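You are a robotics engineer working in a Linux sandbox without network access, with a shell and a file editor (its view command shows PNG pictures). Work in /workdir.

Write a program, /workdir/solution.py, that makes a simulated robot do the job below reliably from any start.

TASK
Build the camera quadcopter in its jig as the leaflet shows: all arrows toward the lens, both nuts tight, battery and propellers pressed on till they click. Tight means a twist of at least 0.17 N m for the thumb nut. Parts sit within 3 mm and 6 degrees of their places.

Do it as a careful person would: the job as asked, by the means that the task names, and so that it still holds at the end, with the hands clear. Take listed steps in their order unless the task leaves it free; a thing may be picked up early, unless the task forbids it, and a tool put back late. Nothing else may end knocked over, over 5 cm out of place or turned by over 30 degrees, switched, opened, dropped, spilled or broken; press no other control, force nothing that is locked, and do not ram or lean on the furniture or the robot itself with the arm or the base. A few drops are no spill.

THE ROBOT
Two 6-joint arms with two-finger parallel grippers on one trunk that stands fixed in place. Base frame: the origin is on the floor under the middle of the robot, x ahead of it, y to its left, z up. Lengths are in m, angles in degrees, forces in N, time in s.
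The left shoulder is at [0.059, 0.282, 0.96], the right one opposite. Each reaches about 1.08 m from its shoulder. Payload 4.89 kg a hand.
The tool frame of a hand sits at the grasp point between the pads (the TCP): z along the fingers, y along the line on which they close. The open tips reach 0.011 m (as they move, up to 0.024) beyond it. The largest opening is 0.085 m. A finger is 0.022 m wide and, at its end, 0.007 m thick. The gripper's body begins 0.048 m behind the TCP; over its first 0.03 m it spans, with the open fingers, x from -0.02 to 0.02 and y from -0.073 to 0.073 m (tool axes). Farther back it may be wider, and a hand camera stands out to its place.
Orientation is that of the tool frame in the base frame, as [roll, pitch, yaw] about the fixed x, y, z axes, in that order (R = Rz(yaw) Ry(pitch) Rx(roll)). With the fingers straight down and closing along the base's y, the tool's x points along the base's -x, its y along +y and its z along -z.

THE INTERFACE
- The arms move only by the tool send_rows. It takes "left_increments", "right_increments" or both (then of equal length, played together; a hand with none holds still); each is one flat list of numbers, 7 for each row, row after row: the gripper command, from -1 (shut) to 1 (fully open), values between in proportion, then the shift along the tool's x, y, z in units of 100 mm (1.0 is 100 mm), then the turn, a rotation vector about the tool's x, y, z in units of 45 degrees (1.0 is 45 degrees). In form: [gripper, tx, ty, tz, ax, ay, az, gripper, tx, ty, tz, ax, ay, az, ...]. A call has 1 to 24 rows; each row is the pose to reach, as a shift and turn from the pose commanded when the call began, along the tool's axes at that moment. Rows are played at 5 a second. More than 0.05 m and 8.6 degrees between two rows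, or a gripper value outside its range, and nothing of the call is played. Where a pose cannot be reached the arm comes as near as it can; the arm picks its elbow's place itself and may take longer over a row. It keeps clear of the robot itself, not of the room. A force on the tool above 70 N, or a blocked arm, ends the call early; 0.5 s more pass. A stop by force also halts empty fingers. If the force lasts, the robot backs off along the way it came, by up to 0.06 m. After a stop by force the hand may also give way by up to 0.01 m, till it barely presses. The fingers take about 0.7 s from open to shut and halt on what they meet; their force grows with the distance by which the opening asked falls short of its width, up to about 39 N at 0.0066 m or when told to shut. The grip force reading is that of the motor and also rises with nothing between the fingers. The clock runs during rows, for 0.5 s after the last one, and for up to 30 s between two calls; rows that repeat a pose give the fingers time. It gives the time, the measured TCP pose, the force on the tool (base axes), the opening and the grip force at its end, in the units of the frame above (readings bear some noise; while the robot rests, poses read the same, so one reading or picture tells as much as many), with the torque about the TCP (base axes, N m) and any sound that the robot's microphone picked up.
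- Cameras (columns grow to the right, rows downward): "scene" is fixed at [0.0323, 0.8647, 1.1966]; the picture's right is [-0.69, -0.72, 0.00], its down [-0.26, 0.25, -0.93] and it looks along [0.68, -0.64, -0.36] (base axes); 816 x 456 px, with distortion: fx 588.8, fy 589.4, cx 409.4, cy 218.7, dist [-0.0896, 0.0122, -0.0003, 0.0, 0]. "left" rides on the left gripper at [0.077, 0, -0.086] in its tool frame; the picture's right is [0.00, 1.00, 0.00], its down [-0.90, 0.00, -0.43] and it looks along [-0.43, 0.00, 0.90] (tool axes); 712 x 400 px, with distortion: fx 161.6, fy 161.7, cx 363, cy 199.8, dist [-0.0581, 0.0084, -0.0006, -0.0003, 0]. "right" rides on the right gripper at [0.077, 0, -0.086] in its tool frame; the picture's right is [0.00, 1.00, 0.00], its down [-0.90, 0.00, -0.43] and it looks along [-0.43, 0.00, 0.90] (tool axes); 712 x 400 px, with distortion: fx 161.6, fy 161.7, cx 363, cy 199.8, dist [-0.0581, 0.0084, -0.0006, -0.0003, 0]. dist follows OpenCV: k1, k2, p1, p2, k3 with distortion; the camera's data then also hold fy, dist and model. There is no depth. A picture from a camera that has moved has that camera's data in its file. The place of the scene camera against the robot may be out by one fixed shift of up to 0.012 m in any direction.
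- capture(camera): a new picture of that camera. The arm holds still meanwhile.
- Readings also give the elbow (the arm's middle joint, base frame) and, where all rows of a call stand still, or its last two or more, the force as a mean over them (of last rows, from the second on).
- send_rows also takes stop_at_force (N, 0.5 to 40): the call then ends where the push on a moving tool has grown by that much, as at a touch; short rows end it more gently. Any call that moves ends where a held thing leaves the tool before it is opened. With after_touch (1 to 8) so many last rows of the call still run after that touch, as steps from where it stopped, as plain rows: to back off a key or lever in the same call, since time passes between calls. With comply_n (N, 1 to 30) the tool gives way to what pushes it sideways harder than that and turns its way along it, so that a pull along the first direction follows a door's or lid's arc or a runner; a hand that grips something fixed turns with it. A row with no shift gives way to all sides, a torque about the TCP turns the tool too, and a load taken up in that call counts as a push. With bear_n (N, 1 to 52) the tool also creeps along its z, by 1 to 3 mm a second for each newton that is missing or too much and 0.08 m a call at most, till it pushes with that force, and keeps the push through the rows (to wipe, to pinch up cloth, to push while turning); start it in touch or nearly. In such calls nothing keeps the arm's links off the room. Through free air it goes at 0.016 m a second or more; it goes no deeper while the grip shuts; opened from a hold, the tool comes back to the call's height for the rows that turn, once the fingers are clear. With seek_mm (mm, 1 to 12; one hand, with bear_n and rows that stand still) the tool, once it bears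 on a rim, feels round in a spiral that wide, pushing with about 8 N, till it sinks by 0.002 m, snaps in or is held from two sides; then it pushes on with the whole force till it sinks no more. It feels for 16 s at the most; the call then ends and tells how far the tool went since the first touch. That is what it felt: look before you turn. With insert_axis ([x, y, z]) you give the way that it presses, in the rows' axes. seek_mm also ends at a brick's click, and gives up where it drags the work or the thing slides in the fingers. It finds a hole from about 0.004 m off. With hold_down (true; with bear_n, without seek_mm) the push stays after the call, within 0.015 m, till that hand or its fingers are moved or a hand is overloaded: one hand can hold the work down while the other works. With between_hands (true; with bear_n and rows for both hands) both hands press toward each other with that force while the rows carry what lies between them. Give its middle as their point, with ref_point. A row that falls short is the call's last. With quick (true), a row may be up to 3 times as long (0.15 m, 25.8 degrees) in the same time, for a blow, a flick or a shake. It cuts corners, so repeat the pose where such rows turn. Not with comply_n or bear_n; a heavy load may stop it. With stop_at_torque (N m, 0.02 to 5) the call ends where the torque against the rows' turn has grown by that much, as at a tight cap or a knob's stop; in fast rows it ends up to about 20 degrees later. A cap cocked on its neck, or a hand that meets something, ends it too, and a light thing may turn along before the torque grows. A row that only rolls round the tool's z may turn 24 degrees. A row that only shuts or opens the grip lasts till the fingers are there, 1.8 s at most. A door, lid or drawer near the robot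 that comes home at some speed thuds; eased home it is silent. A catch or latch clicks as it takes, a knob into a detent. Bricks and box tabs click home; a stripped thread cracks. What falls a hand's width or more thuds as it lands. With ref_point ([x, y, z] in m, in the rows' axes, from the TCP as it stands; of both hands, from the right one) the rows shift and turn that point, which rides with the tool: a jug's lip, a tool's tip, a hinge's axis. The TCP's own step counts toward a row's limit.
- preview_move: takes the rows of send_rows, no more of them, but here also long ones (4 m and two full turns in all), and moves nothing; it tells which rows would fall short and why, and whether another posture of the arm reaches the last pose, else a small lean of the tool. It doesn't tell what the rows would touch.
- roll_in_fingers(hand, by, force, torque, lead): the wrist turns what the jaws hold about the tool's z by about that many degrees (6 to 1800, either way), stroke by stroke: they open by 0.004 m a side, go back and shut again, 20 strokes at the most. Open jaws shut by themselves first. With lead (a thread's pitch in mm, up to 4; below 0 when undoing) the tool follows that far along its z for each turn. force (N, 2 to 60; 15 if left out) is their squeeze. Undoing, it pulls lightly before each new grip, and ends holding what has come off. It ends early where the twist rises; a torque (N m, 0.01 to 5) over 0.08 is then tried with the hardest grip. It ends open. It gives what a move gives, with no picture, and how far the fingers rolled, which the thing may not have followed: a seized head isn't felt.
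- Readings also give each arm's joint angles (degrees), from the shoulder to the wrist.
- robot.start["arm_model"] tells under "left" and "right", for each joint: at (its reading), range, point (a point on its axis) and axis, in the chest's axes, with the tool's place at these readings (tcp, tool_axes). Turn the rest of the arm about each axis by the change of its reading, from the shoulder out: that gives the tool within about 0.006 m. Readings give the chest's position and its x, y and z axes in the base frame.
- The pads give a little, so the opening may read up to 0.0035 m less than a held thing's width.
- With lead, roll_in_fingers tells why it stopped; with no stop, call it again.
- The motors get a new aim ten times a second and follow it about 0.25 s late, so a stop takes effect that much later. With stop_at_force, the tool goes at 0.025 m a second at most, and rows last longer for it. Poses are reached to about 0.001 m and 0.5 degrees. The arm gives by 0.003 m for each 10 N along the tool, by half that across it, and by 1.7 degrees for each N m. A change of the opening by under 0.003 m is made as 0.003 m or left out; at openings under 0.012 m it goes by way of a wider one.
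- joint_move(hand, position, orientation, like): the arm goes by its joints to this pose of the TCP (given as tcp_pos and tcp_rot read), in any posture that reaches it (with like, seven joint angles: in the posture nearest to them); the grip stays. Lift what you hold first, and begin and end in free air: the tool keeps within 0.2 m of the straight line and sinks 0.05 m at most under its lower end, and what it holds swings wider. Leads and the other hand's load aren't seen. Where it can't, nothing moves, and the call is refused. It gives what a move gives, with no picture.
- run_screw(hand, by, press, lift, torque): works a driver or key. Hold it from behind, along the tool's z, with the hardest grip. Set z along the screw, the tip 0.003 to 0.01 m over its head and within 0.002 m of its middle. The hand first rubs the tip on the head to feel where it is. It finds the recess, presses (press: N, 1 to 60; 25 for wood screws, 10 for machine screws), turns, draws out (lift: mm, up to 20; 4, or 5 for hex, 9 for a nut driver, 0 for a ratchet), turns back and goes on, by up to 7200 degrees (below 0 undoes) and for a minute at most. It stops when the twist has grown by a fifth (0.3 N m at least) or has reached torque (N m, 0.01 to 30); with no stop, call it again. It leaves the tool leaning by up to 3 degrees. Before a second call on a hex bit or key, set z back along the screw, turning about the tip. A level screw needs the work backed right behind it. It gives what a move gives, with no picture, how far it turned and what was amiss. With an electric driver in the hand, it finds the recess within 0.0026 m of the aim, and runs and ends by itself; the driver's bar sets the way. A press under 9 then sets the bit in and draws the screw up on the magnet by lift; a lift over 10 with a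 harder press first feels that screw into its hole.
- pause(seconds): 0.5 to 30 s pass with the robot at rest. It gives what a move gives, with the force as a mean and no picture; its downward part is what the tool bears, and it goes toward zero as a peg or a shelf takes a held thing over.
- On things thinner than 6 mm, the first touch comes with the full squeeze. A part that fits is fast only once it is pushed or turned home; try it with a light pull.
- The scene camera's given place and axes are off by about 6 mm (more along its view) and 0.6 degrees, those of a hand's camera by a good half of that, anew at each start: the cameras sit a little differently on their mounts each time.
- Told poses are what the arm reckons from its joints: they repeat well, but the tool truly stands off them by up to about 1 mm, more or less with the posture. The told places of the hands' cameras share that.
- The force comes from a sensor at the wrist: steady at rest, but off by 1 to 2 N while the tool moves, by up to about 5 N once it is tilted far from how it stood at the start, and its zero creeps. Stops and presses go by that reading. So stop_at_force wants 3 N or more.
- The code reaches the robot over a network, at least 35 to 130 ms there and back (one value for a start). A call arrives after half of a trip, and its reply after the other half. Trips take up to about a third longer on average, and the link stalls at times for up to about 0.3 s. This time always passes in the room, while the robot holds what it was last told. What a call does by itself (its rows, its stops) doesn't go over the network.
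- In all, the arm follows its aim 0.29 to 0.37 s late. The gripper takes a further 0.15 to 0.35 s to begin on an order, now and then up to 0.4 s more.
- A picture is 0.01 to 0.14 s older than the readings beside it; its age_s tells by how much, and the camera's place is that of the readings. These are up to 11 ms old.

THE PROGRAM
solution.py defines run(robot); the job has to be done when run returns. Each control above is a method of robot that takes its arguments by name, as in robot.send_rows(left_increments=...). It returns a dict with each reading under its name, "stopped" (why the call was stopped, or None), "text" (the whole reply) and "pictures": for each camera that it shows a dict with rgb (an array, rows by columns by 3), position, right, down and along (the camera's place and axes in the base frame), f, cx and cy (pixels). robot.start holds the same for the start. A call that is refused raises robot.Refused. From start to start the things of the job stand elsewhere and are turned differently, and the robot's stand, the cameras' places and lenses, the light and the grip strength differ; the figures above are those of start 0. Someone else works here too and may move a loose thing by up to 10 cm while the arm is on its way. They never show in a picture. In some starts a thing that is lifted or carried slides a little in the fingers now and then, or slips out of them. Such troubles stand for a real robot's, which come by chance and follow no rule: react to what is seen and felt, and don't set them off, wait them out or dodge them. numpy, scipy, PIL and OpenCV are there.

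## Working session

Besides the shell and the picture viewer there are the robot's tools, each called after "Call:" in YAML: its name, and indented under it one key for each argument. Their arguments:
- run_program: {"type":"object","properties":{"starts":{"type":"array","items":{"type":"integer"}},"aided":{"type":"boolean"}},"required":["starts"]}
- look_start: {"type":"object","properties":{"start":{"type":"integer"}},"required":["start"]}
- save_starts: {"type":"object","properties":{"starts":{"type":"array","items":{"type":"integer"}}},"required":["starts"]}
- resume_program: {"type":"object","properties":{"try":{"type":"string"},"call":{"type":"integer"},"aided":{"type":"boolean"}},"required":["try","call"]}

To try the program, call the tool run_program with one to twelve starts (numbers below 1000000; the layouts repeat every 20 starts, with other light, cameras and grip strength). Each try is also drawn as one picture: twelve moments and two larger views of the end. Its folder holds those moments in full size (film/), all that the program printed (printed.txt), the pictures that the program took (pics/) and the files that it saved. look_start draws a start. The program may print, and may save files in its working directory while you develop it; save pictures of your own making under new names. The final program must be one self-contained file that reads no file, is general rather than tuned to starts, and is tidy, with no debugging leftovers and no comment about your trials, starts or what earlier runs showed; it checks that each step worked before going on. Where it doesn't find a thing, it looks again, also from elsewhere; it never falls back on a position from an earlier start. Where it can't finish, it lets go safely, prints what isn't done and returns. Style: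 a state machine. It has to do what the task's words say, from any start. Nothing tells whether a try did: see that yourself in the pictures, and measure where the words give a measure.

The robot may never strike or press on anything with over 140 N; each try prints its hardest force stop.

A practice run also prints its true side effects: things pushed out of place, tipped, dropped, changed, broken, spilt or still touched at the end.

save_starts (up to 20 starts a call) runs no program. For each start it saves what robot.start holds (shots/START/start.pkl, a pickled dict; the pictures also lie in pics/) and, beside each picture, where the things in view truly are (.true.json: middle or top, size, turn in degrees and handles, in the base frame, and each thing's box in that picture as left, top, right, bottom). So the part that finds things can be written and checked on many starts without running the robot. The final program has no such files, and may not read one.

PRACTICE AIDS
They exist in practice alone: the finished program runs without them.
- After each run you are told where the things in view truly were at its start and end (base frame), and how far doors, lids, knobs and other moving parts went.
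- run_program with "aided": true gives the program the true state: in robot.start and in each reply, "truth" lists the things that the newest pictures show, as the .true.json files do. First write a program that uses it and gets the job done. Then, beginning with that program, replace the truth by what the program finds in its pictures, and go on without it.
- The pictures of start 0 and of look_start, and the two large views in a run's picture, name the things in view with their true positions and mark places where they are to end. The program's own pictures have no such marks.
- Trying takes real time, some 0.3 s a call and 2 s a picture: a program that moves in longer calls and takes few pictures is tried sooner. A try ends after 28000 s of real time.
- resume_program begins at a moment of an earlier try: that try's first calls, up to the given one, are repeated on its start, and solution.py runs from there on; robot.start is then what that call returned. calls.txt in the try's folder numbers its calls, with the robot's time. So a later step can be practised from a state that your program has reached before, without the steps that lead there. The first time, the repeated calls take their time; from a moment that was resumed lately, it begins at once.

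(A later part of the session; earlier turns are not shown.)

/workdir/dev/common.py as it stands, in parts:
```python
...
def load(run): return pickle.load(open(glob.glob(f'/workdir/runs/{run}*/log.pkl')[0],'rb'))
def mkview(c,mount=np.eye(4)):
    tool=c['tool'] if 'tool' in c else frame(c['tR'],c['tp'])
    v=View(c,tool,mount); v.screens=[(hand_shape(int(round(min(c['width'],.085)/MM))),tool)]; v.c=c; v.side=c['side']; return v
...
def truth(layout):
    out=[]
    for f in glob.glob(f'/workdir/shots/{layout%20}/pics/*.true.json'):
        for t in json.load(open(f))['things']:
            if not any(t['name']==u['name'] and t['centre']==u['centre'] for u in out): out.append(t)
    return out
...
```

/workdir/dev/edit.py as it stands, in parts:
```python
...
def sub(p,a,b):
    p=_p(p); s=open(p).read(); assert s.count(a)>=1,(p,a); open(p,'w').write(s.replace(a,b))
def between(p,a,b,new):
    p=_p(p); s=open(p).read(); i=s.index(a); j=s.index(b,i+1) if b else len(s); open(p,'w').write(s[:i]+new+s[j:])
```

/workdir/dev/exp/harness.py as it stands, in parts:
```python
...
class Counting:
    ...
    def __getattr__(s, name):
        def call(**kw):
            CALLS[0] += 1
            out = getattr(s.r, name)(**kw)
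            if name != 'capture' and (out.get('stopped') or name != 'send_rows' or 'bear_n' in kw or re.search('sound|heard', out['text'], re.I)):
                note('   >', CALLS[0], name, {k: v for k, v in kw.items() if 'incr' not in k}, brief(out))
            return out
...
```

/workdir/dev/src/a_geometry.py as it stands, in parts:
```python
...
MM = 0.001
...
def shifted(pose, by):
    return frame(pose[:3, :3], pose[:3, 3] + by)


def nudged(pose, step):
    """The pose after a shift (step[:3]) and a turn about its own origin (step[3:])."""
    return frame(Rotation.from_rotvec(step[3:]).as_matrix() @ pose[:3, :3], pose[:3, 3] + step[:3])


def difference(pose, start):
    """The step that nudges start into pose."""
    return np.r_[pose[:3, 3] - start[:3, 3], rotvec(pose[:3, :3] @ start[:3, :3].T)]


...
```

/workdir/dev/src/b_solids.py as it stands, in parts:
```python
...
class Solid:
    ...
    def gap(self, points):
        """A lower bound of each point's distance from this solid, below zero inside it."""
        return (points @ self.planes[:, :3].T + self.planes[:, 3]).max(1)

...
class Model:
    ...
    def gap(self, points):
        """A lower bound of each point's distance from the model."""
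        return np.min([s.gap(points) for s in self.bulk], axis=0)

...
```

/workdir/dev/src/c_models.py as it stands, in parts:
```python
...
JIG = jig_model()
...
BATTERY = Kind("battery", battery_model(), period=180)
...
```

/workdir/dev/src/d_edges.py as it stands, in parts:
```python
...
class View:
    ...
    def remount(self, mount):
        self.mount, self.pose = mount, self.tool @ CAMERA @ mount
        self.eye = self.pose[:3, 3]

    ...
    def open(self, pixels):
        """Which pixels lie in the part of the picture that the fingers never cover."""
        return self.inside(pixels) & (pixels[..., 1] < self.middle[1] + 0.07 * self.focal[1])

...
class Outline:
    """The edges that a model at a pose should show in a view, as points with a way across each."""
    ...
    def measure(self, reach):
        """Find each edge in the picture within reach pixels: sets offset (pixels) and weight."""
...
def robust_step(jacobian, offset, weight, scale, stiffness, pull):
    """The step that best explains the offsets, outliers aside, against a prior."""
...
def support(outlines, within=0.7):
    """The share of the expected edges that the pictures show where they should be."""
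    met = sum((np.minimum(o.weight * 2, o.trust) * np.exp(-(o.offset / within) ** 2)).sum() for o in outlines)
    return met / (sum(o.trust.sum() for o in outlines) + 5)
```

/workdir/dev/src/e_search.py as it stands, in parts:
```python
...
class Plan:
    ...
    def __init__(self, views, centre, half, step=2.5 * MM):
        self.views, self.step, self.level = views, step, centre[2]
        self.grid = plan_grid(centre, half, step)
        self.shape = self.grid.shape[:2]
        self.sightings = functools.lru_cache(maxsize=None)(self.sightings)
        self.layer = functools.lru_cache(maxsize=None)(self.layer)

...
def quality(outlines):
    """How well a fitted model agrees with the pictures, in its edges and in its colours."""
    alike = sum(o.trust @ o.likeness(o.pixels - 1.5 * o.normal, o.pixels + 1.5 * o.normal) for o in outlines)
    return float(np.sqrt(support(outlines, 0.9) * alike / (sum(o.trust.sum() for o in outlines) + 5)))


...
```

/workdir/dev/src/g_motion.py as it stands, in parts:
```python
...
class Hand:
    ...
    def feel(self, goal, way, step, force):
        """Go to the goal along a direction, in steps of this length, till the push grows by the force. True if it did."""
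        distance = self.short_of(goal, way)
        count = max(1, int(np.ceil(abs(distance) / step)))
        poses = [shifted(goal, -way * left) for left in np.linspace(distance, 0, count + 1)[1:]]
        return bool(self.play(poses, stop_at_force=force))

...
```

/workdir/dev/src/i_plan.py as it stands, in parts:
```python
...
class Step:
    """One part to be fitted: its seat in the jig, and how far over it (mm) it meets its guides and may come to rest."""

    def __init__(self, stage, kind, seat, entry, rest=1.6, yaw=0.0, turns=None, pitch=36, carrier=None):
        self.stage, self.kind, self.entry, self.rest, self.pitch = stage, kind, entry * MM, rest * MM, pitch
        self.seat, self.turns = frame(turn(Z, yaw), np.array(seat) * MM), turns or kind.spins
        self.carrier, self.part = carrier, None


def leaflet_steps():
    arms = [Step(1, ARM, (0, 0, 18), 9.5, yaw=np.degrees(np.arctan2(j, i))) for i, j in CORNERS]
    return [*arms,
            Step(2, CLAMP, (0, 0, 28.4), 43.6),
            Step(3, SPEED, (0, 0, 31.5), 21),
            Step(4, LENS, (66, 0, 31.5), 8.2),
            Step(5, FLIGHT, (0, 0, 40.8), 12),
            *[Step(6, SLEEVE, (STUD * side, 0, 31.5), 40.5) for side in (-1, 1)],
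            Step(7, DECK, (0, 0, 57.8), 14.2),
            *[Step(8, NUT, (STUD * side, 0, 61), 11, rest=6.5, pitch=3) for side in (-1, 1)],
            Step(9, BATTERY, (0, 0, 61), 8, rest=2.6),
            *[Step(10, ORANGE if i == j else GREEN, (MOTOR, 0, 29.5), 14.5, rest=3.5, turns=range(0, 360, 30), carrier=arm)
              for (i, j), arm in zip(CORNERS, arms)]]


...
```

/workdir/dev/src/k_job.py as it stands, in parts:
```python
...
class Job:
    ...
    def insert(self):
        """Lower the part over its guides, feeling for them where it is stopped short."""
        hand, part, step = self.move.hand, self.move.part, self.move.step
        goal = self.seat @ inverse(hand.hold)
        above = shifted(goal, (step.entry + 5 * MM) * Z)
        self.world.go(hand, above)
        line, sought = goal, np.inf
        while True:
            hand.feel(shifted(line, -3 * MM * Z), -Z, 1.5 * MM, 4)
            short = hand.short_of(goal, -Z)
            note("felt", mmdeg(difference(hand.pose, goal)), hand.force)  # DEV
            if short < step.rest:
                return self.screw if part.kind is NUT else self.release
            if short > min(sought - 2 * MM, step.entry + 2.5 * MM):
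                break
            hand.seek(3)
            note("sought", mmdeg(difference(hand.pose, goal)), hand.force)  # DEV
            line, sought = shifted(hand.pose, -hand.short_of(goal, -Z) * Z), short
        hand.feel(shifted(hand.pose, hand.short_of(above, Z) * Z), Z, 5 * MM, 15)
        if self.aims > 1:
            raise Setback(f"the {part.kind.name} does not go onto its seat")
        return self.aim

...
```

```bash
cd /workdir && cat dev/src/e_search.py dev/src/f_jig.py dev/src/a_geometry.py
```

```text
from c_models import *  # DEV
from d_edges import *  # DEV


# ---------------------------------------------------------------- finding things on the table

SURE, PLAUSIBLE, DOUBTFUL = 0.55, 0.42, 0.3


class Plan:
    """Maps, as from straight above, of how likely each colour is at some height over the table."""

    def __init__(self, views, centre, half, step=2.5 * MM):
        self.views, self.step, self.level = views, step, centre[2]
        self.grid = plan_grid(centre, half, step)
        self.shape = self.grid.shape[:2]
        self.sightings = functools.lru_cache(maxsize=None)(self.sightings)
        self.layer = functools.lru_cache(maxsize=None)(self.layer)

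    def sightings(self, millimetres):
        """For each view: the cells it sees at this height, their tints, and how well it sees them."""
        result = []
        for view in self.views:
            drop = view.eye[2] - self.level - millimetres * MM
            aside = (self.grid[..., 0] - view.eye[0]) ** 2 + (self.grid[..., 1] - view.eye[1]) ** 2
            cells = np.flatnonzero(aside < (1.7 * drop) ** 2)
            pixels = view.project(self.grid.reshape(-1, 3)[cells] + millimetres * MM * Z)
            seen = view.open(pixels)
            cells = cells[seen]
            result.append((cells, view.tint_at(pixels[seen]), (1 + aside.ravel()[cells] / drop ** 2) ** -4 / drop))
        return result

    def layer(self, colour, millimetres):
        total, weights = np.zeros(np.prod(self.shape)), np.full(np.prod(self.shape), 1e-3)
        for cells, tints, weight in self.sightings(millimetres):
            total[cells] += np.sqrt(CHANCES[colour][tints]) * weight
            weights[cells] += weight
        return np.square(total / weights).reshape(self.shape).astype(np.float32)

    def tabletop(self):
        """The outline of the largest patch that has the table's colour."""
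        patches = ndimage.label(ndimage.binary_opening(self.layer("table", 0) > 0.6, iterations=2))[0]
        return ConvexHull(self.grid[patches == 1 + np.bincount(patches.ravel())[1:].argmax()][:, :2]).equations

    def peaks(self, model, rest, lift, count, period=360):
        """The best (match, pose) pairs for a model that lies turned by rest, lift millimetres over the table."""
        pose, layers = stencil(model, tuple(rest.ravel()), self.step)
        size = len(layers[0][2])
        yaws = np.linspace(0, period, max(1, int(np.radians(period) * model.radius / (2 * self.step))), endpoint=False)
        best, best_yaw = np.zeros(self.shape, np.float32), np.zeros(self.shape)
        for yaw in yaws:
            spin = cv2.getRotationMatrix2D((size // 2, size // 2), -yaw, 1)
            match = sum(cv2.filter2D(self.layer(colour, 6 * round((height + lift) / 6)), -1,
                                     cv2.warpAffine(mask, spin, (size, size)), borderType=cv2.BORDER_CONSTANT)
                        for colour, height, mask in layers)
            better = match > best
            best[better], best_yaw[better] = match[better], yaw
        tops = np.argwhere((best == ndimage.maximum_filter(best, 5)) & (best > 0.12))
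        tops = sorted(map(tuple, tops), key=lambda cell: -best[cell])[:count]
        return [(best[cell], frame(turn(Z, best_yaw[cell]), self.grid[cell] + lift * MM * Z) @ pose) for cell in tops]


def plan_grid(centre, half, step):
    """A grid of level points: rows run along y, columns along x."""
    xs, ys = (np.arange(-np.ceil(h / step), np.ceil(h / step) + 1) * step for h in np.ones(2) * half)
    return np.stack([*np.meshgrid(xs, ys), np.zeros((len(ys), len(xs)))], -1) + centre


def lying(model, rotation):
    """The pose of a model turned so, centred over the origin and standing on z = 0."""
    corners = model.vertices @ rotation.T
    return frame(rotation, np.r_[-(rotation @ model.centre)[:2], -corners[:, 2].min()])


@functools.lru_cache(maxsize=None)
def stencil(model, rest, step):
    """The model's look from above: for each colour its height and a mask that favours it and shuns its rim."""
    pose = lying(model, np.reshape(rest, (3, 3)))
    grid = plan_grid(np.zeros(3), model.radius + 8 * MM, step)
    fine = cv2.resize(grid, None, fx=3, fy=3)
    eye = 5 * Z
    depth, which, face = model.cast(apply(inverse(pose), eye), unit(fine - eye).reshape(-1, 3) @ pose[:3, :3])
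    colours = model.colours(which, face).reshape(fine.shape[:2])
    layers = []
    for colour in set(colours.ravel()) - {""}:
        patch = colours == colour
        away = ndimage.distance_transform_edt(~patch) * step / 3
        rim = (away > 1.5 * MM) & (away < 6 * MM)
        mask = cv2.resize((patch / patch.sum() - 0.7 * rim / rim.sum()).astype(np.float32), grid.shape[:2], interpolation=cv2.INTER_AREA)
        layers.append((colour, (eye[2] - np.median(depth[patch.ravel()])) / MM, 9 * mask, np.sqrt(patch.sum())))
    layers = [layer for layer in layers if layer[3] > 0.2 * max(other[3] for other in layers)]
    total = sum(layer[3] for layer in layers)
    return pose, [(colour, height, mask * np.float32(share / total)) for colour, height, mask, share in layers]


def best_views(views, point, count):
    """The views that show a point best."""
    shown = [view for view in views if view.open(view.project(point)) and view.inside(view.project(point), 15)]
    return sorted(shown, key=lambda view: np.linalg.norm((view.eye - point) * [1.3, 1.3, 1]))[:count]


def quality(outlines):
    """How well a fitted model agrees with the pictures, in its edges and in its colours."""
    alike = sum(o.trust @ o.likeness(o.pixels - 1.5 * o.normal, o.pixels + 1.5 * o.normal) for o in outlines)
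    return float(np.sqrt(support(outlines, 0.9) * alike / (sum(o.trust.sum() for o in outlines) + 5)))


def inset(rim, points):
    """How far inside a convex outline, given by its sides' equations, the points lie."""
    return -(points[..., :2] @ rim[:, :2].T + rim[:, 2]).max(-1)


def screens_near(thing, others):
    """Those of the others that may stand between a camera and the thing."""
    return [(other.model, other.pose) for other in others if other is not thing
            and np.linalg.norm(other.centre - thing.centre) < other.model.radius + thing.model.radius + 0.03]


def overlap(thing, others):
    """The share of a thing that lies inside any of the others."""
    core = apply(thing.pose, thing.model.core)
    gaps = [model.gap(apply(inverse(pose), core)) for model, pose in screens_near(thing, others)]
    return float(np.mean(np.min(gaps, axis=0) < 0)) if gaps else 0.0


def refine(thing, views, others, table, reaches=(9, 7, 5, 3, 2), stride=2):
    """Fit a thing to the views; one that stands level on the table is held to that."""
    model, screens = thing.model, screens_near(thing, others)
    pose, outlines = fit(model, thing.pose, views, reaches, (10 * MM, 15), screens, stride)
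    level = frame(align(pose[:3, 2], Z) @ pose[:3, :3])
    level = shifted(level, apply(pose, model.centre) - apply(level, model.centre))
    level[2, 3] = table
    thing.pose, thing.quality = pose, quality(outlines)
    if np.abs(apply(pose, model.vertices) - apply(level, model.vertices)).max() < 4 * MM:
        pose, outlines = fit(model, level, views, reaches[-2:], ((0.01, 0.01, 1e-5), (0.01, 0.01, 15)), screens, stride)
        if quality(outlines) > 0.88 * thing.quality:
            thing.pose, thing.quality = pose, quality(outlines)
    return thing


def seeds(kind, plan, known, rim):
    """Poses at which a kind might lie, the likeliest first: flat on the table, then higher up, then tipped."""
    for rest, lift in itertools.product(kind.rests, (0, 7, 14)):
        poses = [pose for _, pose in plan.peaks(kind.model, rest, lift, 60, kind.period if rest[2, 2] == 1 else 360)]
        centres = np.reshape([apply(pose, kind.model.centre) for pose in poses], (-1, 3))
        free = np.min([other.gap(centres) for other in known], axis=0) > (kind not in TRAYS) * 2.5 * MM
        yield from list(itertools.compress(poses, free & (inset(rim, centres) > 3 * MM)))[:kind.count + (3 if lift else 8)]


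def search(kind, wanted, plan, known, rim):
    """The best matches for a kind in the plan, wanted at the most, that take no known thing's place."""
    found = []
    for seed in seeds(kind, plan, known, rim):
        centre = apply(seed, kind.model.centre)
        if any(thing.quality > SURE and np.linalg.norm((thing.centre - centre)[:2]) < 12 * MM for thing in found):
            continue
        views = best_views(plan.views, centre, 5)
        tried = [refine(Thing(kind.model, seed @ lookalike, kind), views, known, plan.level)
                 for lookalike in kind.lookalikes if views]
        ranked = found + [thing for thing in tried if thing.quality > DOUBTFUL and overlap(thing, known) < 0.15]
        found = []
        for thing in sorted(ranked, key=lambda thing: -thing.quality):
            if overlap(thing, found) < 0.1 and all(np.linalg.norm(other.centre - thing.centre) > 11 * MM for other in found):
                found.append(thing)
        if sum(thing.quality > SURE for thing in found) >= wanted:
            break
    return found[:wanted]
from c_models import *  # DEV
from e_search import *  # DEV


# ---------------------------------------------------------------- finding the jig, and the cameras' true mounts

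def find_jig(views):
    """The pose of the jig, by the pattern of its dark base plate and light pads, and how well it matches."""
    step = 4 * MM
    patch = plan_grid(np.zeros(3), 0.13, step)
    best = (-1, None)
    templates = []
    for yaw in range(0, 360, 6):
        x, y = (patch @ turn(Z, yaw))[..., :2].transpose(2, 0, 1) / MM
        pads = np.hypot(abs(x) - 77.8, abs(y) - 77.8)
        plate = np.maximum(abs(x - 12) - 68, abs(y) - 28)
        layers = [(pads < 13, (pads > 15) & (pads < 22)), ((plate > 3) & (plate < 20), plate < -1)]
        templates.append((yaw, sum(light / light.sum() - dark / dark.sum() for light, dark in layers).astype(np.float32)))
    middle = np.mean([view.eye for view in views], axis=0)
    for drop in np.arange(0.2, 0.45, 0.02):
        grid = plan_grid(middle + (0.15, 0, -drop), 0.36, step)
        shade = np.mean([sample(np.log(view.smooth.sum(2) + 20), view.project(grid)) for view in views], axis=0)
        shade = np.clip(shade - cv2.GaussianBlur(shade, (0, 0), 12), -0.5, 0.4)
        for yaw, template in templates:
            _, match, _, (column, row) = cv2.minMaxLoc(cv2.matchTemplate(shade, template, cv2.TM_CCORR))
            if match > best[0]:
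                spot = grid[row + len(patch) // 2, column + len(patch) // 2]
                best = match, frame(turn(Z, yaw), spot - 18 * MM * Z)
    pose, outlines = fit(JIG, best[1], views, (5, 4, 3, 2), (0.02, (0.01, 0.01, 10)))
    return pose, support(outlines, 2.5)


def calibrate(views, pose, mount, height_spread):
    """The jig's pose and the camera's mount that together explain views from several sides, and how well."""
    prior = pose
    stiffness = np.diag(0.1 / np.r_[0.01, 0.01, height_spread, np.radians([0.1, 0.1, 5]), [4 * MM] * 3, np.radians([0.5] * 3)] ** 2)
    for reach in (8, 6, 4, 3, 2, 1.5):
        outlines = []
        for view in views:
            view.remount(mount)
            outlines.append(Outline(view, JIG, pose).measure(reach))
        jacobian = np.vstack([np.c_[o.jacobian(pose[:3, 3]),
                                    -o.jacobian(o.view.eye) @ np.kron(np.eye(2), o.view.pose[:3, :3])] for o in outlines])
        step = robust_step(jacobian, np.concatenate([o.offset for o in outlines]),
                           np.concatenate([o.weight for o in outlines]), max(0.35, reach / 4), stiffness,
                           np.r_[difference(prior, pose), difference(np.eye(4), mount)])
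        pose, mount = nudged(pose, step[:6]), mount @ nudged(np.eye(4), step[6:])
    for view in views:
        view.remount(mount)
    return pose, mount, support(outlines)


def find_leaflet(views, jig):
    """The pose of the leaflet that stands behind the jig, by the white line of its foot."""
    plan = Plan(views, apply(jig, (-0.25, 0, 0)), (0.15, 0.5), 5 * MM)
    patch = plan_grid(np.zeros(3), (0.14, 0.24), plan.step)
    best = (-1, None)
    for yaw in range(-30, 31, 2):
        rotation = turn(Z, heading(jig) + yaw)
        x, y = np.moveaxis(patch @ rotation, -1, 0)[:2]
        foot = (abs(x + 0.01) < 0.01) & (abs(y) < 0.208)
        beside = (abs(x) < 0.02) & (abs(y) < 0.235) & ~foot
        match = cv2.filter2D(plan.layer("white", 0), -1, (foot / foot.sum() - beside / beside.sum()).astype(np.float32),
                             borderType=cv2.BORDER_CONSTANT)
        if match.max() > best[0]:
            best = match.max(), frame(rotation, plan.grid.reshape(-1, 3)[match.argmax()])
    return best[1], best[0]
import copy
import functools
import itertools

import cv2
import numpy as np
from scipy import ndimage
from scipy.spatial import ConvexHull, cKDTree
from scipy.spatial.transform import Rotation

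MM = 0.001
X, Y, Z = np.eye(3)


# ---------------------------------------------------------------- geometry

def unit(v):
    v = np.asarray(v, float)
    return v / np.maximum(np.linalg.norm(v, axis=-1, keepdims=True), 1e-12)


def cross(a, b):
    return a[..., [1, 2, 0]] * b[..., [2, 0, 1]] - a[..., [2, 0, 1]] * b[..., [1, 2, 0]]


def turn(axis, degrees):
    return Rotation.from_rotvec(unit(axis) * np.radians(degrees)).as_matrix()


def rotvec(rotation):
    return Rotation.from_matrix(rotation).as_rotvec()


def frame(rotation=None, origin=(0, 0, 0)):
    pose = np.eye(4)
    if rotation is not None:
        pose[:3, :3] = rotation
    pose[:3, 3] = origin
    return pose


def inverse(pose):
    return frame(pose[:3, :3].T, -pose[:3, :3].T @ pose[:3, 3])


def apply(pose, points):
    return np.asarray(points) @ pose[:3, :3].T + pose[:3, 3]


def shifted(pose, by):
    return frame(pose[:3, :3], pose[:3, 3] + by)


def nudged(pose, step):
    """The pose after a shift (step[:3]) and a turn about its own origin (step[3:])."""
    return frame(Rotation.from_rotvec(step[3:]).as_matrix() @ pose[:3, :3], pose[:3, 3] + step[:3])


def difference(pose, start):
    """The step that nudges start into pose."""
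    return np.r_[pose[:3, 3] - start[:3, 3], rotvec(pose[:3, :3] @ start[:3, :3].T)]


def angle_between(a, b):
    return float(np.degrees(np.arccos(np.clip(unit(a) @ unit(b), -1, 1))))


def align(a, b):
    """The smallest rotation that takes direction a to direction b."""
    axis = np.cross(unit(a), unit(b))
    if np.linalg.norm(axis) < 1e-9:
        axis = np.cross(a, X if abs(unit(a)[0]) < 0.9 else Y)
    return turn(axis, angle_between(a, b))


def heading(pose):
    return float(np.degrees(np.arctan2(pose[1, 0], pose[0, 0])))


def tilt(pose):
    return angle_between(pose[:3, 2], Z)


def wrap(degrees):
    return (degrees + 180) % 360 - 180
```

```bash
cd /workdir && cat dev/edit.py dev/build.py dev/t_plan.py dev/detect.py | head -120; grep -n "sought\|felt" runs/011_start68/log.txt | head -30
```

```text
def _p(p): return p if p.startswith('/') else '/workdir/dev/src/'+p
def sub(p,a,b):
    p=_p(p); s=open(p).read(); assert s.count(a)>=1,(p,a); open(p,'w').write(s.replace(a,b))
def between(p,a,b,new):
    p=_p(p); s=open(p).read(); i=s.index(a); j=s.index(b,i+1) if b else len(s); open(p,'w').write(s[:i]+new+s[j:])
"""build.py [--final] [extra.py ...]: join dev/src into solution.py (DEV lines are kept unless --final, DEV imports never)"""
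import sys,glob,re,os
final='--final' in sys.argv
extra=[a for a in sys.argv[1:] if not a.startswith('--')]
upto=[a[7:] for a in sys.argv if a.startswith('--upto=')]
files=sorted(glob.glob('/workdir/dev/src/*.py'))
if upto: files=[f for f in files if os.path.basename(f)[0]<=upto[0]]
out=[]
for f in files+extra:
    lines=[l for l in open(f).read().split('\n') if not (l.endswith('# DEV') and (final or re.match(r'from [a-z]_\w+ import',l)))]
    out.append('\n'.join(lines).strip('\n'))
text='\n\n\n'.join(out)+'\n'
text=re.sub(r'\n{4,}','\n\n\n',text)
compile(text,'solution.py','exec')
open('/workdir/solution.py','w').write(text)
print(len(text.split('\n')),'lines')
"""offline planner test on the detected layouts"""
import sys; sys.path[:0]=['/workdir/dev']
from common import *
from i_plan import *
from fake import Fake
K={k.name:k for k in TRAYS+PARTS}
def mkworld(l):
    r=Fake(l,[]); w=World([Hand(r,s) for s in('left','right')])
    F=pickle.load(open(f'/workdir/dev/found/{l}.pkl','rb'))
    w.jig=Thing(JIG,F[0][1]); w.fixtures=[Thing(LEAFLET,F[1][1])]+[Thing(K[n].model,T,K[n]) for n,T,q in F[2:5]]
    w.loose=[Thing(K[n].model,T,K[n]) for n,T,q in F[5:]]
    w.rim=ConvexHull(np.array([apply(w.jig.pose,(x,y,0))[:2] for x in(-.3,.24) for y in(-.58,.58)])).equations
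    return w
if __name__=='__main__':
  for l in map(int,sys.argv[1:]):
    w=mkworld(l); P=Planner(w); txt=''; t=time.time(); worst=0
    for st in leaflet_steps() if 0 else (S:=leaflet_steps()):
        for k in range(8):
            t1=time.time(); m=P.next_move(st); worst=max(worst,time.time()-t1)
            if not m:
                txt+=f' {st.kind.name[:3]}:NONE'; p=next((p for p in w.loose if p.kind is st.kind),None) or Thing(st.kind.model,np.eye(4),st.kind)
                if p in w.loose: w.loose.remove(p)
                p.pose=w.jig.pose@st.seat if not st.carrier else st.carrier.part.pose@st.seat; st.part=p; w.seated.append(p); break
            pitch=f'p{m.taking.grip.pitch}' if m.taking.grip.pitch else ''
            m.part.pose=m.leaving.pose
            if m.step:
                if pitch or m.cost>6: txt+=f' {st.kind.name[:3]}:{m.cost-2:.0f}{pitch}'
                w.loose.remove(m.part); w.seated.append(m.part); st.part=m.part; break
            txt+=f' [{m.part.kind.name[:3]}{pitch}]'
    print(l,f'{time.time()-t:.0f}s/{worst:.0f}',txt,flush=True)
import sys; sys.path[:0]=['/workdir/dev']
from common import *
from f_jig import *
cv2.setNumThreads(1)
OFF={ARM:0,GREEN:0,ORANGE:0}
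def detect(s):
    V,J=survey(f'00{7 if s<52 else 6}_start{s}'); [v.balance(J) for v in V]
    known=[Thing(JIG,J),Thing(LEAFLET,find_leaflet(V,J)[0])]
    centre=apply(J,(-.03,0,0))
    coarse=Plan(V,centre,(.27,.6),5*MM); plan=Plan(V,centre,(.27,.6))
    rim=coarse.tabletop()
    for k in TRAYS: known+=search(k,1,coarse,known,rim)
    for k in PARTS: known+=search(k,k.count,plan,known,rim)
    return V,known
if __name__=='__main__':
  for s in map(int,sys.argv[1:]):
    t=time.time(); V,known=detect(s); TR=truth(s); txt=f'{s} {time.time()-t:.0f}s'
    for k in TRAYS+PARTS:
        mine=[t for t in known if t.kind is k]; txt+=' '+k.name[:3]+':'+'MISSING'*(k.count-len(mine))
        for t in mine:
            tt=[u for u in TR if u['name'].endswith(k.name)]; txt+=f'{t.quality*100:.0f}'*(t.quality<.55)
            if tt:
                u=min(tt,key=lambda u:np.linalg.norm(u['centre']-t.centre)); e=np.linalg.norm(u['centre']-t.centre)*1000
                tilt=angle_between(t.pose[:3,2],Z); dy=(heading(t.pose)-u['yaw']-OFF.get(k,-90)+(k.period or 1)/2)%(k.period or 1)-(k.period or 1)/2
                if (e>2.5 or abs(tilt-u['tilt'])>4 or (abs(dy)>3 and k not in TRAYS)) and (e<30 or len(tt)==k.count): txt+=f'(e{e:.0f} y{dy:.0f} t{tilt:.0f}/{u["tilt"]})'
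            txt+=','
    print(txt,flush=True)
    pickle.dump([(t.kind.name if t.kind else None,t.pose,t.quality) for t in known],open(f'/workdir/dev/found/{s%20}.pkl','wb'))
21:felt [-0.32 -0.01  5.41 -0.    0.09  0.48] [0.  0.9 1.3]
23:sought [ 0.08  0.99  3.11 -0.7  -0.12 -0.33] [-0.6 -0.1  2. ]
25:felt [ 0.08  0.99  3.11 -0.6  -0.12 -0.33] [-0.6  0.7  1.3]
27:sought [-0.82 -0.51  3.41  0.21 -0.51  0.28] [-0.2  2.1  0.6]
29:felt [-0.82 -0.41  3.41  0.11 -0.51  0.28] [-0.1  1.3  1. ]
35:felt [ 0.22  0.32  5.84  0.   -0.31 -0.19] [-0.2  1.1  1.5]
37:sought [-1.38  1.32  3.64 -0.59 -1.11 -0.49] [-0.9 -0.1  0.8]
39:felt [-1.48  1.32  3.64 -0.49 -1.21 -0.49] [-0.6  0.9  1. ]
41:sought [-1.88  0.02  3.34  0.23 -2.01  0.32] [0.3 2.3 1.3]
43:felt [-1.88  0.12  3.34  0.23 -2.01  0.32] [0.  1.4 1.4]
67:felt [ 0.26 -0.2   6.45  0.    0.21 -0.18] [-0.5  0.2  1.4]
69:sought [ 0.16  1.1   3.35 -0.8   0.11  0.02] [-1.1 -1.3  1.3]
71:felt [ 0.16  1.1   3.35 -0.8   0.11  0.02] [-0.3 -0.2  1.1]
73:sought [ 1.66 -0.6   3.25  0.01  0.51 -0.58] [-0.7  1.9  1.9]
75:felt [ 1.66 -0.5   3.25 -0.09  0.51 -0.58] [0.3 0.9 1.3]
81:felt [ 0.57 -0.41  5.61 -0.1  -0.09  0.03] [0.7 0.5 1.7]
83:sought [-1.33  0.79  3.71 -0.4  -0.69 -0.17] [-0.1 -0.5  1.1]
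85:felt [-1.33  0.79  3.71 -0.4  -0.69 -0.17] [0.1 0.1 1.3]
109:felt [-0.02 -0.85  6.3   0.11  0.43 -0.06] [ 0.4 -0.2  1.1]
111:sought [ 0.68 -0.35  3.2  -0.69  0.33  0.11] [ 0.4 -2.1  0.6]
113:felt [ 0.68 -0.45  3.2  -0.59  0.43  0.12] [ 0.3 -0.5  1.4]
115:sought [ 1.88 -1.65  3.1   0.12  0.73 -0.66] [0.1 0.9 2.1]
117:felt [ 1.98 -1.55  3.1   0.12  0.73 -0.66] [0.1 0.4 1. ]
123:felt [ 0.23 -0.39  6.29 -0.19  0.13  0.27] [-0.6  0.3  1.9]
125:sought [-0.37  1.21  3.59 -1.18 -0.28  0.73] [ 0.  -1.2  1.9]
127:felt [-0.37  1.11  3.59 -1.18 -0.28  0.73] [0.2 0.  1.4]
129:sought [ 1.43  0.91  3.09 -1.09  0.22  0.64] [-0.7  1.2  1.7]
131:felt [ 1.43  0.91  3.09 -1.09  0.22  0.64] [0.1 0.6 1. ]
155:felt [ 1.04 -0.4   6.02  0.12 -0.04 -0.08] [0.3 0.2 1.2]
157:sought [-0.06 -1.4   3.82  0.33 -1.04  0.34] [-0.1  1.6  1.6]
```

```bash
cd /workdir && cat > /tmp/e.py <<'EOF'
import sys; sys.path.insert(0,'/workdir/dev')
from edit import *
sub('i_plan.py','''    def __init__(self, stage, kind, seat, entry, rest=1.6, yaw=0.0, turns=None, pitch=36, carrier=None):
        self.stage, self.kind, self.entry, self.rest, self.pitch = stage, kind, entry * MM, rest * MM, pitch
''','''    def __init__(self, stage, kind, seat, entry, rest=1.6, yaw=0.0, turns=None, pitch=36, push=4, carrier=None):
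        self.stage, self.kind, self.entry, self.rest, self.pitch, self.push = stage, kind, entry * MM, rest * MM, pitch, push
''')
sub('i_plan.py','Step(9, BATTERY, (0, 0, 61), 8, rest=2.6)','Step(9, BATTERY, (0, 0, 61), 8, rest=4.6, push=11)')
sub('k_job.py','hand.feel(shifted(line, -3 * MM * Z), -Z, 1.5 * MM, 4)','hand.feel(shifted(line, -3 * MM * Z), -Z, 1.5 * MM, step.push)')
sub('e_search.py','''        if quality(outlines) > 0.88 * thing.quality:
            thing.pose, thing.quality = pose, quality(outlines)''','''        propped = any(other.gap(thing.skin).min() < 1.5 * MM for other in others if (other.model, other.pose) in near)
        if quality(outlines) > (0.88 if propped else 0.7) * thing.quality:
            thing.pose, thing.quality = pose, quality(outlines)''')
sub('e_search.py','''for other in others if (other.model, other.pose) in near)''','''for other in neighbours(thing, others))''')
between('e_search.py','def screens_near','def overlap','''def neighbours(thing, others):
    return [other for other in others if other is not thing
            and np.linalg.norm(other.centre - thing.centre) < other.model.radius + thing.model.radius + 0.03]


def screens_near(thing, others):
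    """Those of the others that may stand between a camera and the thing, as (model, pose) pairs."""
    return [(other.model, other.pose) for other in neighbours(thing, others)]


''')
sub('/workdir/dev/exp/harness.py',"if 'incr' not in k}","if 'incr' not in k and 'axis' not in k}")
EOF
python /tmp/e.py && cat dev/src/b_solids.py | sed -n 1,187p && cat dev/common.py && ls runs
```

```text
from a_geometry import *  # DEV


# ---------------------------------------------------------------- solids that models are made of

class Solid:
    """A convex piece of a model, with the edges that a picture can show of it."""

    def __init__(self, vertices, colour, side_colour=None, axis=Z, bevel=0.0):
        self.vertices, self.colour, self.axis, self.bevel = vertices, colour, axis, bevel
        self.side_colour = side_colour or colour
        planes = ConvexHull(vertices).equations
        self.planes = planes[np.unique(np.round(planes * [1e3, 1e3, 1e3, 1e6]), axis=0, return_index=True)[1]]
        self.face_kind = np.rint(self.planes[:, :3] @ axis).astype(int)
        self.low, self.high = vertices.min(0), vertices.max(0)
        self.centre = (self.low + self.high) / 2
        self.radius = np.linalg.norm(vertices - self.centre, axis=1).max()
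        self.rims = np.zeros((0, 12))
        self.wall = None
        self.is_mark = False

    def moved(self, pose):
        rotation = pose[:3, :3]
        solid = Solid(apply(pose, self.vertices), self.colour, self.side_colour, rotation @ self.axis, self.bevel)
        solid.rims = (self.rims.reshape(-1, 3) @ rotation.T).reshape(-1, 12) + np.r_[pose[:3, 3], np.zeros(9)]
        solid.wall, solid.is_mark = self.wall and (*self.wall[:3], pose @ self.wall[3]), self.is_mark
        return solid

    def hit(self, eye, rays):
        """Distance along each unit ray to this solid (inf where it misses), and the face met."""
        slope = rays @ self.planes[:, :3].T
        height = self.planes[:, :3] @ eye + self.planes[:, 3]
        slope[np.abs(slope) < 1e-12] = 1e-12
        crossing = -height / slope
        entry = np.where(slope < 0, crossing, -np.inf)
        face = entry.argmax(1)
        near = entry[np.arange(len(rays)), face]
        far = np.where(slope > 0, crossing, np.inf).min(1)
        return np.where((near < far) & (near > 0), near, np.inf), self.face_kind[face]

    def gap(self, points):
        """A lower bound of each point's distance from this solid, below zero inside it."""
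        return (points @ self.planes[:, :3].T + self.planes[:, 3]).max(1)

    def edges(self, eye):
        """Rows of point, tangent and the two faces' normals: the rims and the wall's outline."""
        if self.wall is None:
            return self.rims
        outline, low, high, place = self.wall
        spot = apply(inverse(place), eye)[:2]
        ahead, spokes = outline.mean(0) - spot, outline - spot
        bearing = np.arctan2(ahead[0] * spokes[:, 1] - ahead[1] * spokes[:, 0], spokes @ ahead)
        if np.ptp(bearing) > np.pi * 0.9:
            return self.rims
        count = max(1, int((high - low) / (1.2 * MM)))
        levels = low + (np.arange(count) + 0.5) / count * (high - low)
        points = np.array([[*outline[i], z] for i in (bearing.argmin(), bearing.argmax()) for z in levels])
        rows = np.zeros((len(points), 12))
        rows[:, :3], rows[:, 3:6] = apply(place, points), self.axis
        return np.vstack([self.rims, rows])


def spaced(outline, step):
    """Evenly spaced points along a closed outline, with the direction at each."""
    sides = np.roll(outline, -1, 0) - outline
    ends = np.cumsum(np.linalg.norm(sides, axis=1))
    count = max(12, int(ends[-1] / step))
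    along = (np.arange(count) + 0.5) / count * ends[-1]
    index = np.searchsorted(ends, along)
    direction = unit(sides[index])
    return outline[index] + sides[index] - direction * (ends[index] - along)[:, None], direction


def prism(outline, low, high, colour, side_colour=None, edges="tbw", bevel=0.0, place=None, step=1.5):
    """An anticlockwise outline drawn up along z (mm). edges: t(op rim), b(ottom rim), w(all)."""
    outline, low, high = np.asarray(outline, float) * MM, low * MM, high * MM
    place = np.eye(4) if place is None else place
    coarse = cv2.approxPolyDP((outline / MM).astype(np.float32), 0.12, True)[:, 0].astype(float) * MM
    corners = np.array([[x, y, z] for x, y in coarse for z in (low, high)])
    solid = Solid(apply(place, corners), colour, side_colour, place[:3, 2], bevel * MM)
    points, direction = spaced(outline, step * MM)
    for letter, level, up in (("t", high, 1), ("b", low, -1)):
        if letter in edges:
            rows = np.zeros((len(points), 4, 3))
            rows[:, 0, :2], rows[:, 0, 2], rows[:, 1, :2] = points, level, direction
            rows[:, 2, :2], rows[:, 3, 2] = direction[:, ::-1] * [1, -1], up
            rows = rows @ place[:3, :3].T
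            rows[:, 0] += place[:3, 3]
            solid.rims = np.vstack([solid.rims, rows.reshape(-1, 12)])
    if "w" in edges:
        solid.wall = outline, low, high, place
    return solid


def circle(x, y, radius):
    angles = np.linspace(0, 2 * np.pi, 48, endpoint=False)
    return np.c_[x + radius * np.cos(angles), y + radius * np.sin(angles)]


def oblong(x0, x1, y0, y1, corner=0.0):
    (x0, x1), (y0, y1) = sorted((x0, x1)), sorted((y0, y1))
    centres = [(x1 - corner, y1 - corner), (x0 + corner, y1 - corner),
               (x0 + corner, y0 + corner), (x1 - corner, y0 + corner)]
    sweep = np.linspace(0, np.pi / 2, 6 if corner else 1)
    return np.array([[x + corner * np.cos(a), y + corner * np.sin(a)]
                     for i, (x, y) in enumerate(centres) for a in sweep + i * np.pi / 2])


def mark(outline, level, colour, facing=1, edges=True, place=None):
    """Something flat on a face: print, or the mouth of a hole."""
    low, high = sorted((level, level + 0.03 * facing))
    solid = prism(outline, low, high, colour, edges="tb"[facing < 0] if edges else "", place=place, step=0.9)
    solid.is_mark = True
    return solid


def arrow(tail, neck, tip, stem, head, level):
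    return [mark(oblong(tail, neck + 0.3, -stem, stem), level, "white"),
            mark([(neck, -head), (tip, 0), (neck, head)], level, "white")]


def lump(points, colour):
    return Solid(np.asarray(points, float) * MM, colour)


class Model:
    """A rigid thing, made of convex solids."""

    def __init__(self, solids):
        self.solids = solids
        self.bulk = [s for s in solids if not s.is_mark]
        self.vertices = np.vstack([s.vertices for s in self.bulk])
        self.centres = np.array([s.centre for s in solids])
        self.radii = np.array([s.radius for s in solids])
        self.centre = (self.vertices.min(0) + self.vertices.max(0)) / 2
        self.radius = np.linalg.norm(self.vertices - self.centre, axis=1).max()
        self.core = np.vstack([s.centre + share * (s.vertices[::1 + len(s.vertices) // 9] - s.centre)
                               for s in self.bulk for share in (0.25, 0.65)])
        self.two_tone = np.array([s.is_mark or s.colour != s.side_colour for s in solids])
        self.palette = np.array([[s.colour, s.side_colour, s.colour] for s in solids] + [[""] * 3])

    def cast(self, eye, rays):
        """For unit rays in the model's frame: distance, solid (-1: none) and kind of face met first."""
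        depth = np.full(len(rays), np.inf)
        which, face = np.full(len(rays), -1), np.zeros(len(rays), int)
        offsets = self.centres - eye
        close = (offsets ** 2).sum(1) - (rays @ offsets.T) ** 2 < self.radii ** 2
        for i in np.flatnonzero(close.any(0)):
            rows = np.flatnonzero(close[:, i])
            distance, kind = self.solids[i].hit(eye, rays[rows])
            nearer = distance < depth[rows]
            rows = rows[nearer]
            depth[rows], which[rows], face[rows] = distance[nearer], i, kind[nearer]
        return depth, which, face

    def colours(self, which, face):
        return self.palette[which, face + 1]

    def edges(self, eye):
        """All edge rows as seen from the eye, and the solid that each belongs to."""
        rows = [s.edges(eye) for s in self.solids]
        return np.vstack(rows), np.repeat(np.arange(len(rows)), [len(r) for r in rows])

    def gap(self, points):
        """A lower bound of each point's distance from the model."""
        return np.min([s.gap(points) for s in self.bulk], axis=0)

    def nearest(self, points, enough):
        """The least gap between the model and any of the points, counted up to enough."""
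        least = enough
        for solid in self.bulk if len(points) else ():
            close = points[((points > solid.low - max(least, 0)) & (points < solid.high + max(least, 0))).all(1)]
            least = min(least, solid.gap(close).min(initial=least))
        return least

    def skin(self):
        """Points all over the model's surface."""
        step = max(2 * MM, self.radius / 45)
        points = []
        for solid in self.bulk:
            for a, b, c in solid.vertices[ConvexHull(solid.vertices).simplices]:
                count = int(np.linalg.norm([b - a, c - b, a - c], axis=1).max() / step * 1.5) + 1
                i, j = np.triu_indices(count + 1)
                points.append(a + np.outer(i, b - a) / count + np.outer(count - j, c - a) / count)
        points = np.vstack(points)
        return points[np.unique(np.round(points / step), axis=0, return_index=True)[1]]
import sys,pickle,glob,json,time; sys.path[:0]=['/workdir/dev','/workdir/dev/src']
from d_edges import *
from PIL import Image, ImageDraw
np.set_printoptions(precision=3,suppress=True,linewidth=200)
def load(run): return pickle.load(open(glob.glob(f'/workdir/runs/{run}*/log.pkl')[0],'rb'))
def mkview(c,mount=np.eye(4)):
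    tool=c['tool'] if 'tool' in c else frame(c['tR'],c['tp'])
    v=View(c,tool,mount); v.screens=[(hand_shape(int(round(min(c['width'],.085)/MM))),tool)]; v.c=c; v.side=c['side']; return v
def gam(a,g=.7): return Image.fromarray((255*(np.clip(a,0,255)/255)**g).astype('u1'))
def sheet(ims,path='/tmp/a.png',cols=3,cell=(600,500)):
    rows=(len(ims)+cols-1)//cols
    W=Image.new('RGB',(cols*cell[0],rows*cell[1]))
    for i,im in enumerate(ims):
        k=min(cell[0]/im.width,cell[1]/im.height)
        if k<1: im=im.resize((int(im.width*k),int(im.height*k)),Image.LANCZOS)
        W.paste(im,((i%cols)*cell[0],(i//cols)*cell[1]))
    W.save(path)
def overlay(view,outs,s=5,box=None,pad=12,gamma=0.7):
    px=np.vstack([o.pixels for o in outs])
    if box is None:
        if not len(px): return Image.new('RGB',(10,10))
        lo=np.maximum(px.min(0)-pad,0).astype(int);hi=np.minimum(px.max(0)+pad,view.size).astype(int)
    else: lo,hi=np.array(box[:2]),np.array(box[2:])
    im=gam(view.rgb[lo[1]:hi[1],lo[0]:hi[0]],gamma).resize(tuple(((hi-lo)*s).astype(int)),Image.BICUBIC)
    d=ImageDraw.Draw(im)
    for o in outs:
        for p,n,f,w in zip(o.pixels,o.normal,o.offset,o.weight):
            a=(p-lo+.5)*s;b=(p+n*f-lo+.5)*s
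            if w>0.1: d.line([*a,*b],fill='red')
            d.rectangle([a[0]-.5,a[1]-.5,a[0]+.5,a[1]+.5],fill='cyan' if w>0.1 else 'magenta')
    return im
def crop(view,point,half=.05,s=4,gamma=.7):
    p=view.project(np.array(point)[None])[0]; r=max(8,int(half*161.6/np.linalg.norm(point-view.eye)))
    im=gam(view.rgb,gamma).crop((int(p[0]-r),int(p[1]-r),int(p[0]+r),int(p[1]+r)))
    return im.resize((int(2*r*s),)*2,Image.BICUBIC)
def euler(T): return np.r_[T[:3,3]*1000,Rotation.from_matrix(T[:3,:3]).as_euler('xyz',degrees=True)].round(2)
def survey(run,tags=('calib','survey')):
    d=glob.glob(f'/workdir/runs/{run}*/')[0]; info=pickle.load(open(d+'info.pkl','rb'))
    V=[mkview(c,info[c['side']][1]) for c in load(run) if c['tag'][0] in tags]
    return V,info['left'][0]
def truth(layout):
    out=[]
    for f in glob.glob(f'/workdir/shots/{layout%20}/pics/*.true.json'):
        for t in json.load(open(f))['things']:
            if not any(t['name']==u['name'] and t['centre']==u['centre'] for u in out): out.append(t)
    return out
def orth(v,T,xr,yr,z,s):
    xs=np.arange(xr[0],xr[1],1/s); ys=np.arange(yr[1],yr[0],-1/s)
    P=apply(T,np.stack([*np.meshgrid(xs,ys),np.full((len(ys),len(xs)),z)],-1)*MM)
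    return cv2.remap(v.rgb,v.project(P).astype('f4'),None,cv2.INTER_CUBIC),P
def ticks(im,xr,yr,s,step):
    d=ImageDraw.Draw(im)
    for x in range(int(np.ceil(xr[0]/step))*step,int(xr[1]),step):
        d.text(((x-xr[0])*s+2,0),str(x),fill='yellow')
        for y in range(int(np.ceil(yr[0]/step))*step,int(yr[1]),step):
            u,v=(x-xr[0])*s,(yr[1]-y)*s
            d.line([u-2,v,u+2,v],fill='cyan');d.line([u,v-2,u,v+2],fill='cyan')
    for y in range(int(np.ceil(yr[0]/step))*step,int(yr[1]),step): d.text((0,(yr[1]-y)*s-10),str(y),fill='yellow')
    return im
def mosaic(V,T,xr,yr,z,s):
    best=None
    for v in V:
        im,P=orth(v,T,xr,yr,z,s); px=v.project(P)
        d=np.linalg.norm((P-v.eye)[...,:2],axis=-1)+10*(~v.inside(px,2)|(px[...,1]>215))
        if best is None: best,out=d,im
        else: m=d<best; best[m]=d[m]; out[m]=im[m]
    return out
002_start0
003_start0
004_start0
005_start20
005_start21
005_start22
005_start23
005_start24
005_start25
005_start26
005_start27
005_start28
005_start29
005_start30
005_start31
006_start52
006_start53
006_start54
006_start55
006_start56
006_start57
006_start58
006_start59
007_start40
007_start41
007_start42
007_start43
007_start44
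007_start45
007_start46
007_start47
007_start48
007_start49
007_start50
007_start51
008_start63
009_start63
009_start68
010_start68
011_start68
```

```bash
cd /workdir && cat > dev/t_cal.py <<'EOF'
import sys; sys.path[:0]=['/workdir/dev']
from common import *
from f_jig import *
from scipy.linalg import block_diag
cv2.setNumThreads(1)
def cal2(views, pose, mount, height_spread, wob=(0.4*MM,0.08), cap=60, rot=0.25, pos=2.2):
    prior, wobbles = pose, np.zeros((len(views), 6))
    spread = np.r_[0.01, 0.01, height_spread, np.radians([0.1, 0.1, 5]), [pos * MM] * 3, np.radians([rot] * 3), np.tile(np.r_[[wob[0]]*3, np.radians([wob[1]]*3)], len(views))]
    for reach in (8, 6, 4, 3, 2, 1.5):
        outlines = []
        for view, w in zip(views, wobbles):
            view.remount(mount @ nudged(np.eye(4), w))
            outlines.append(Outline(view, JIG, pose).measure(reach))
        own = [-o.jacobian(o.view.eye) @ np.kron(np.eye(2), o.view.pose[:3, :3]) for o in outlines]
        jacobian = np.c_[np.vstack([o.jacobian(pose[:3, 3]) for o in outlines]), np.vstack(own), block_diag(*own)]
        step = robust_step(jacobian, np.concatenate([o.offset for o in outlines]),
                           np.concatenate([o.weight * cap / max(cap, o.weight.sum()) for o in outlines]), max(0.35, reach / 4), np.diag(0.1 / spread ** 2),
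                           np.r_[difference(prior, pose), difference(np.eye(4), mount), -wobbles.ravel()])
        pose, mount, wobbles = nudged(pose, step[:6]), mount @ nudged(np.eye(4), step[6:12]), wobbles + step[12:].reshape(-1, 6)
    for view in views:
        view.remount(mount)
    return pose, mount, support(outlines)
R={}
for s in range(40,60,1):
    run=f'00{7 if s<52 else 6}_start{s}'
    d=glob.glob(f'/workdir/runs/{run}*/')[0]; info=pickle.load(open(d+'info.pkl','rb'))
    L=load(run); TR=truth(s)
    base=[t for t in TR if 'base plate' in t['name'] or 'jig' in t['name']]
    for name,f in dict(old=calibrate,new=cal2,cap=lambda *a:cal2(*a,wob=(1e-5,1e-3),cap=30),tight=lambda *a:cal2(*a,wob=(.2*MM,.05),cap=100)).items():
        out=[]
        for side in('left','right'):
            V=[mkview(c) for c in L if c['tag'][0]=='calib' and c['side']==side]
            J,M,m=f(V,info[side][0],np.eye(4),10*MM); out.append((J,M))
        R.setdefault(name,[]).append(np.r_[mmd:=difference(out[0][0],out[1][0])[[0,1,2,5]]*[1e3,1e3,1e3,57.3],*[difference(o[1],np.eye(4))*np.r_[[1e3]*3,[57.3]*3] for o in out]])
    if s==40: print([t['name'] for t in TR],len(V))
for k,v in R.items():
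    v=np.array(v); print(k,'L-R mean',v[:,:4].mean(0),'sd',v[:,:4].std(0),'max',abs(v[:,:4]-v[:,:4].mean(0)).max(0)); m=np.vstack([v[:,4:10],v[:,10:]]); print('   mount mean',m.mean(0),'sd',m.std(0))
EOF
timeout 570 python dev/t_cal.py
```

```text
['motor arm', 'motor arm', 'motor arm', 'motor arm', 'clamp plate', 'speed controller', 'flight controller', 'flight camera', 'spacer sleeve', 'spacer sleeve', 'top deck', 'green propeller', 'orange propeller', 'green propeller', 'orange propeller', 'thumb nut'] 5
old L-R mean [-0.189 -0.162 -0.324  0.029] sd [0.615 0.573 0.588 0.195] max [1.635 1.258 1.242 0.471]
   mount mean [ 0.434  0.345 -0.501 -0.136 -0.037 -0.023] sd [2.138 2.481 3.832 0.195 0.223 0.218]
new L-R mean [-0.113 -0.088 -0.298  0.035] sd [0.713 0.582 1.086 0.182] max [1.702 1.474 2.045 0.349]
   mount mean [ 0.414  0.279 -0.664 -0.142 -0.031  0.014] sd [2.08  2.278 3.094 0.179 0.154 0.142]
cap L-R mean [-0.24  -0.126 -0.296  0.02 ] sd [0.59  0.511 0.583 0.168] max [1.624 1.092 1.128 0.387]
   mount mean [ 0.433  0.401 -0.471 -0.115 -0.032 -0.026] sd [2.094 2.465 3.7   0.175 0.179 0.177]
tight L-R mean [-0.145 -0.08  -0.323  0.011] sd [0.624 0.5   0.663 0.132] max [1.631 1.143 1.375 0.321]
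   mount mean [ 0.465  0.295 -0.678 -0.159 -0.05   0.033] sd [2.14  2.369 3.521 0.196 0.17  0.171]
```

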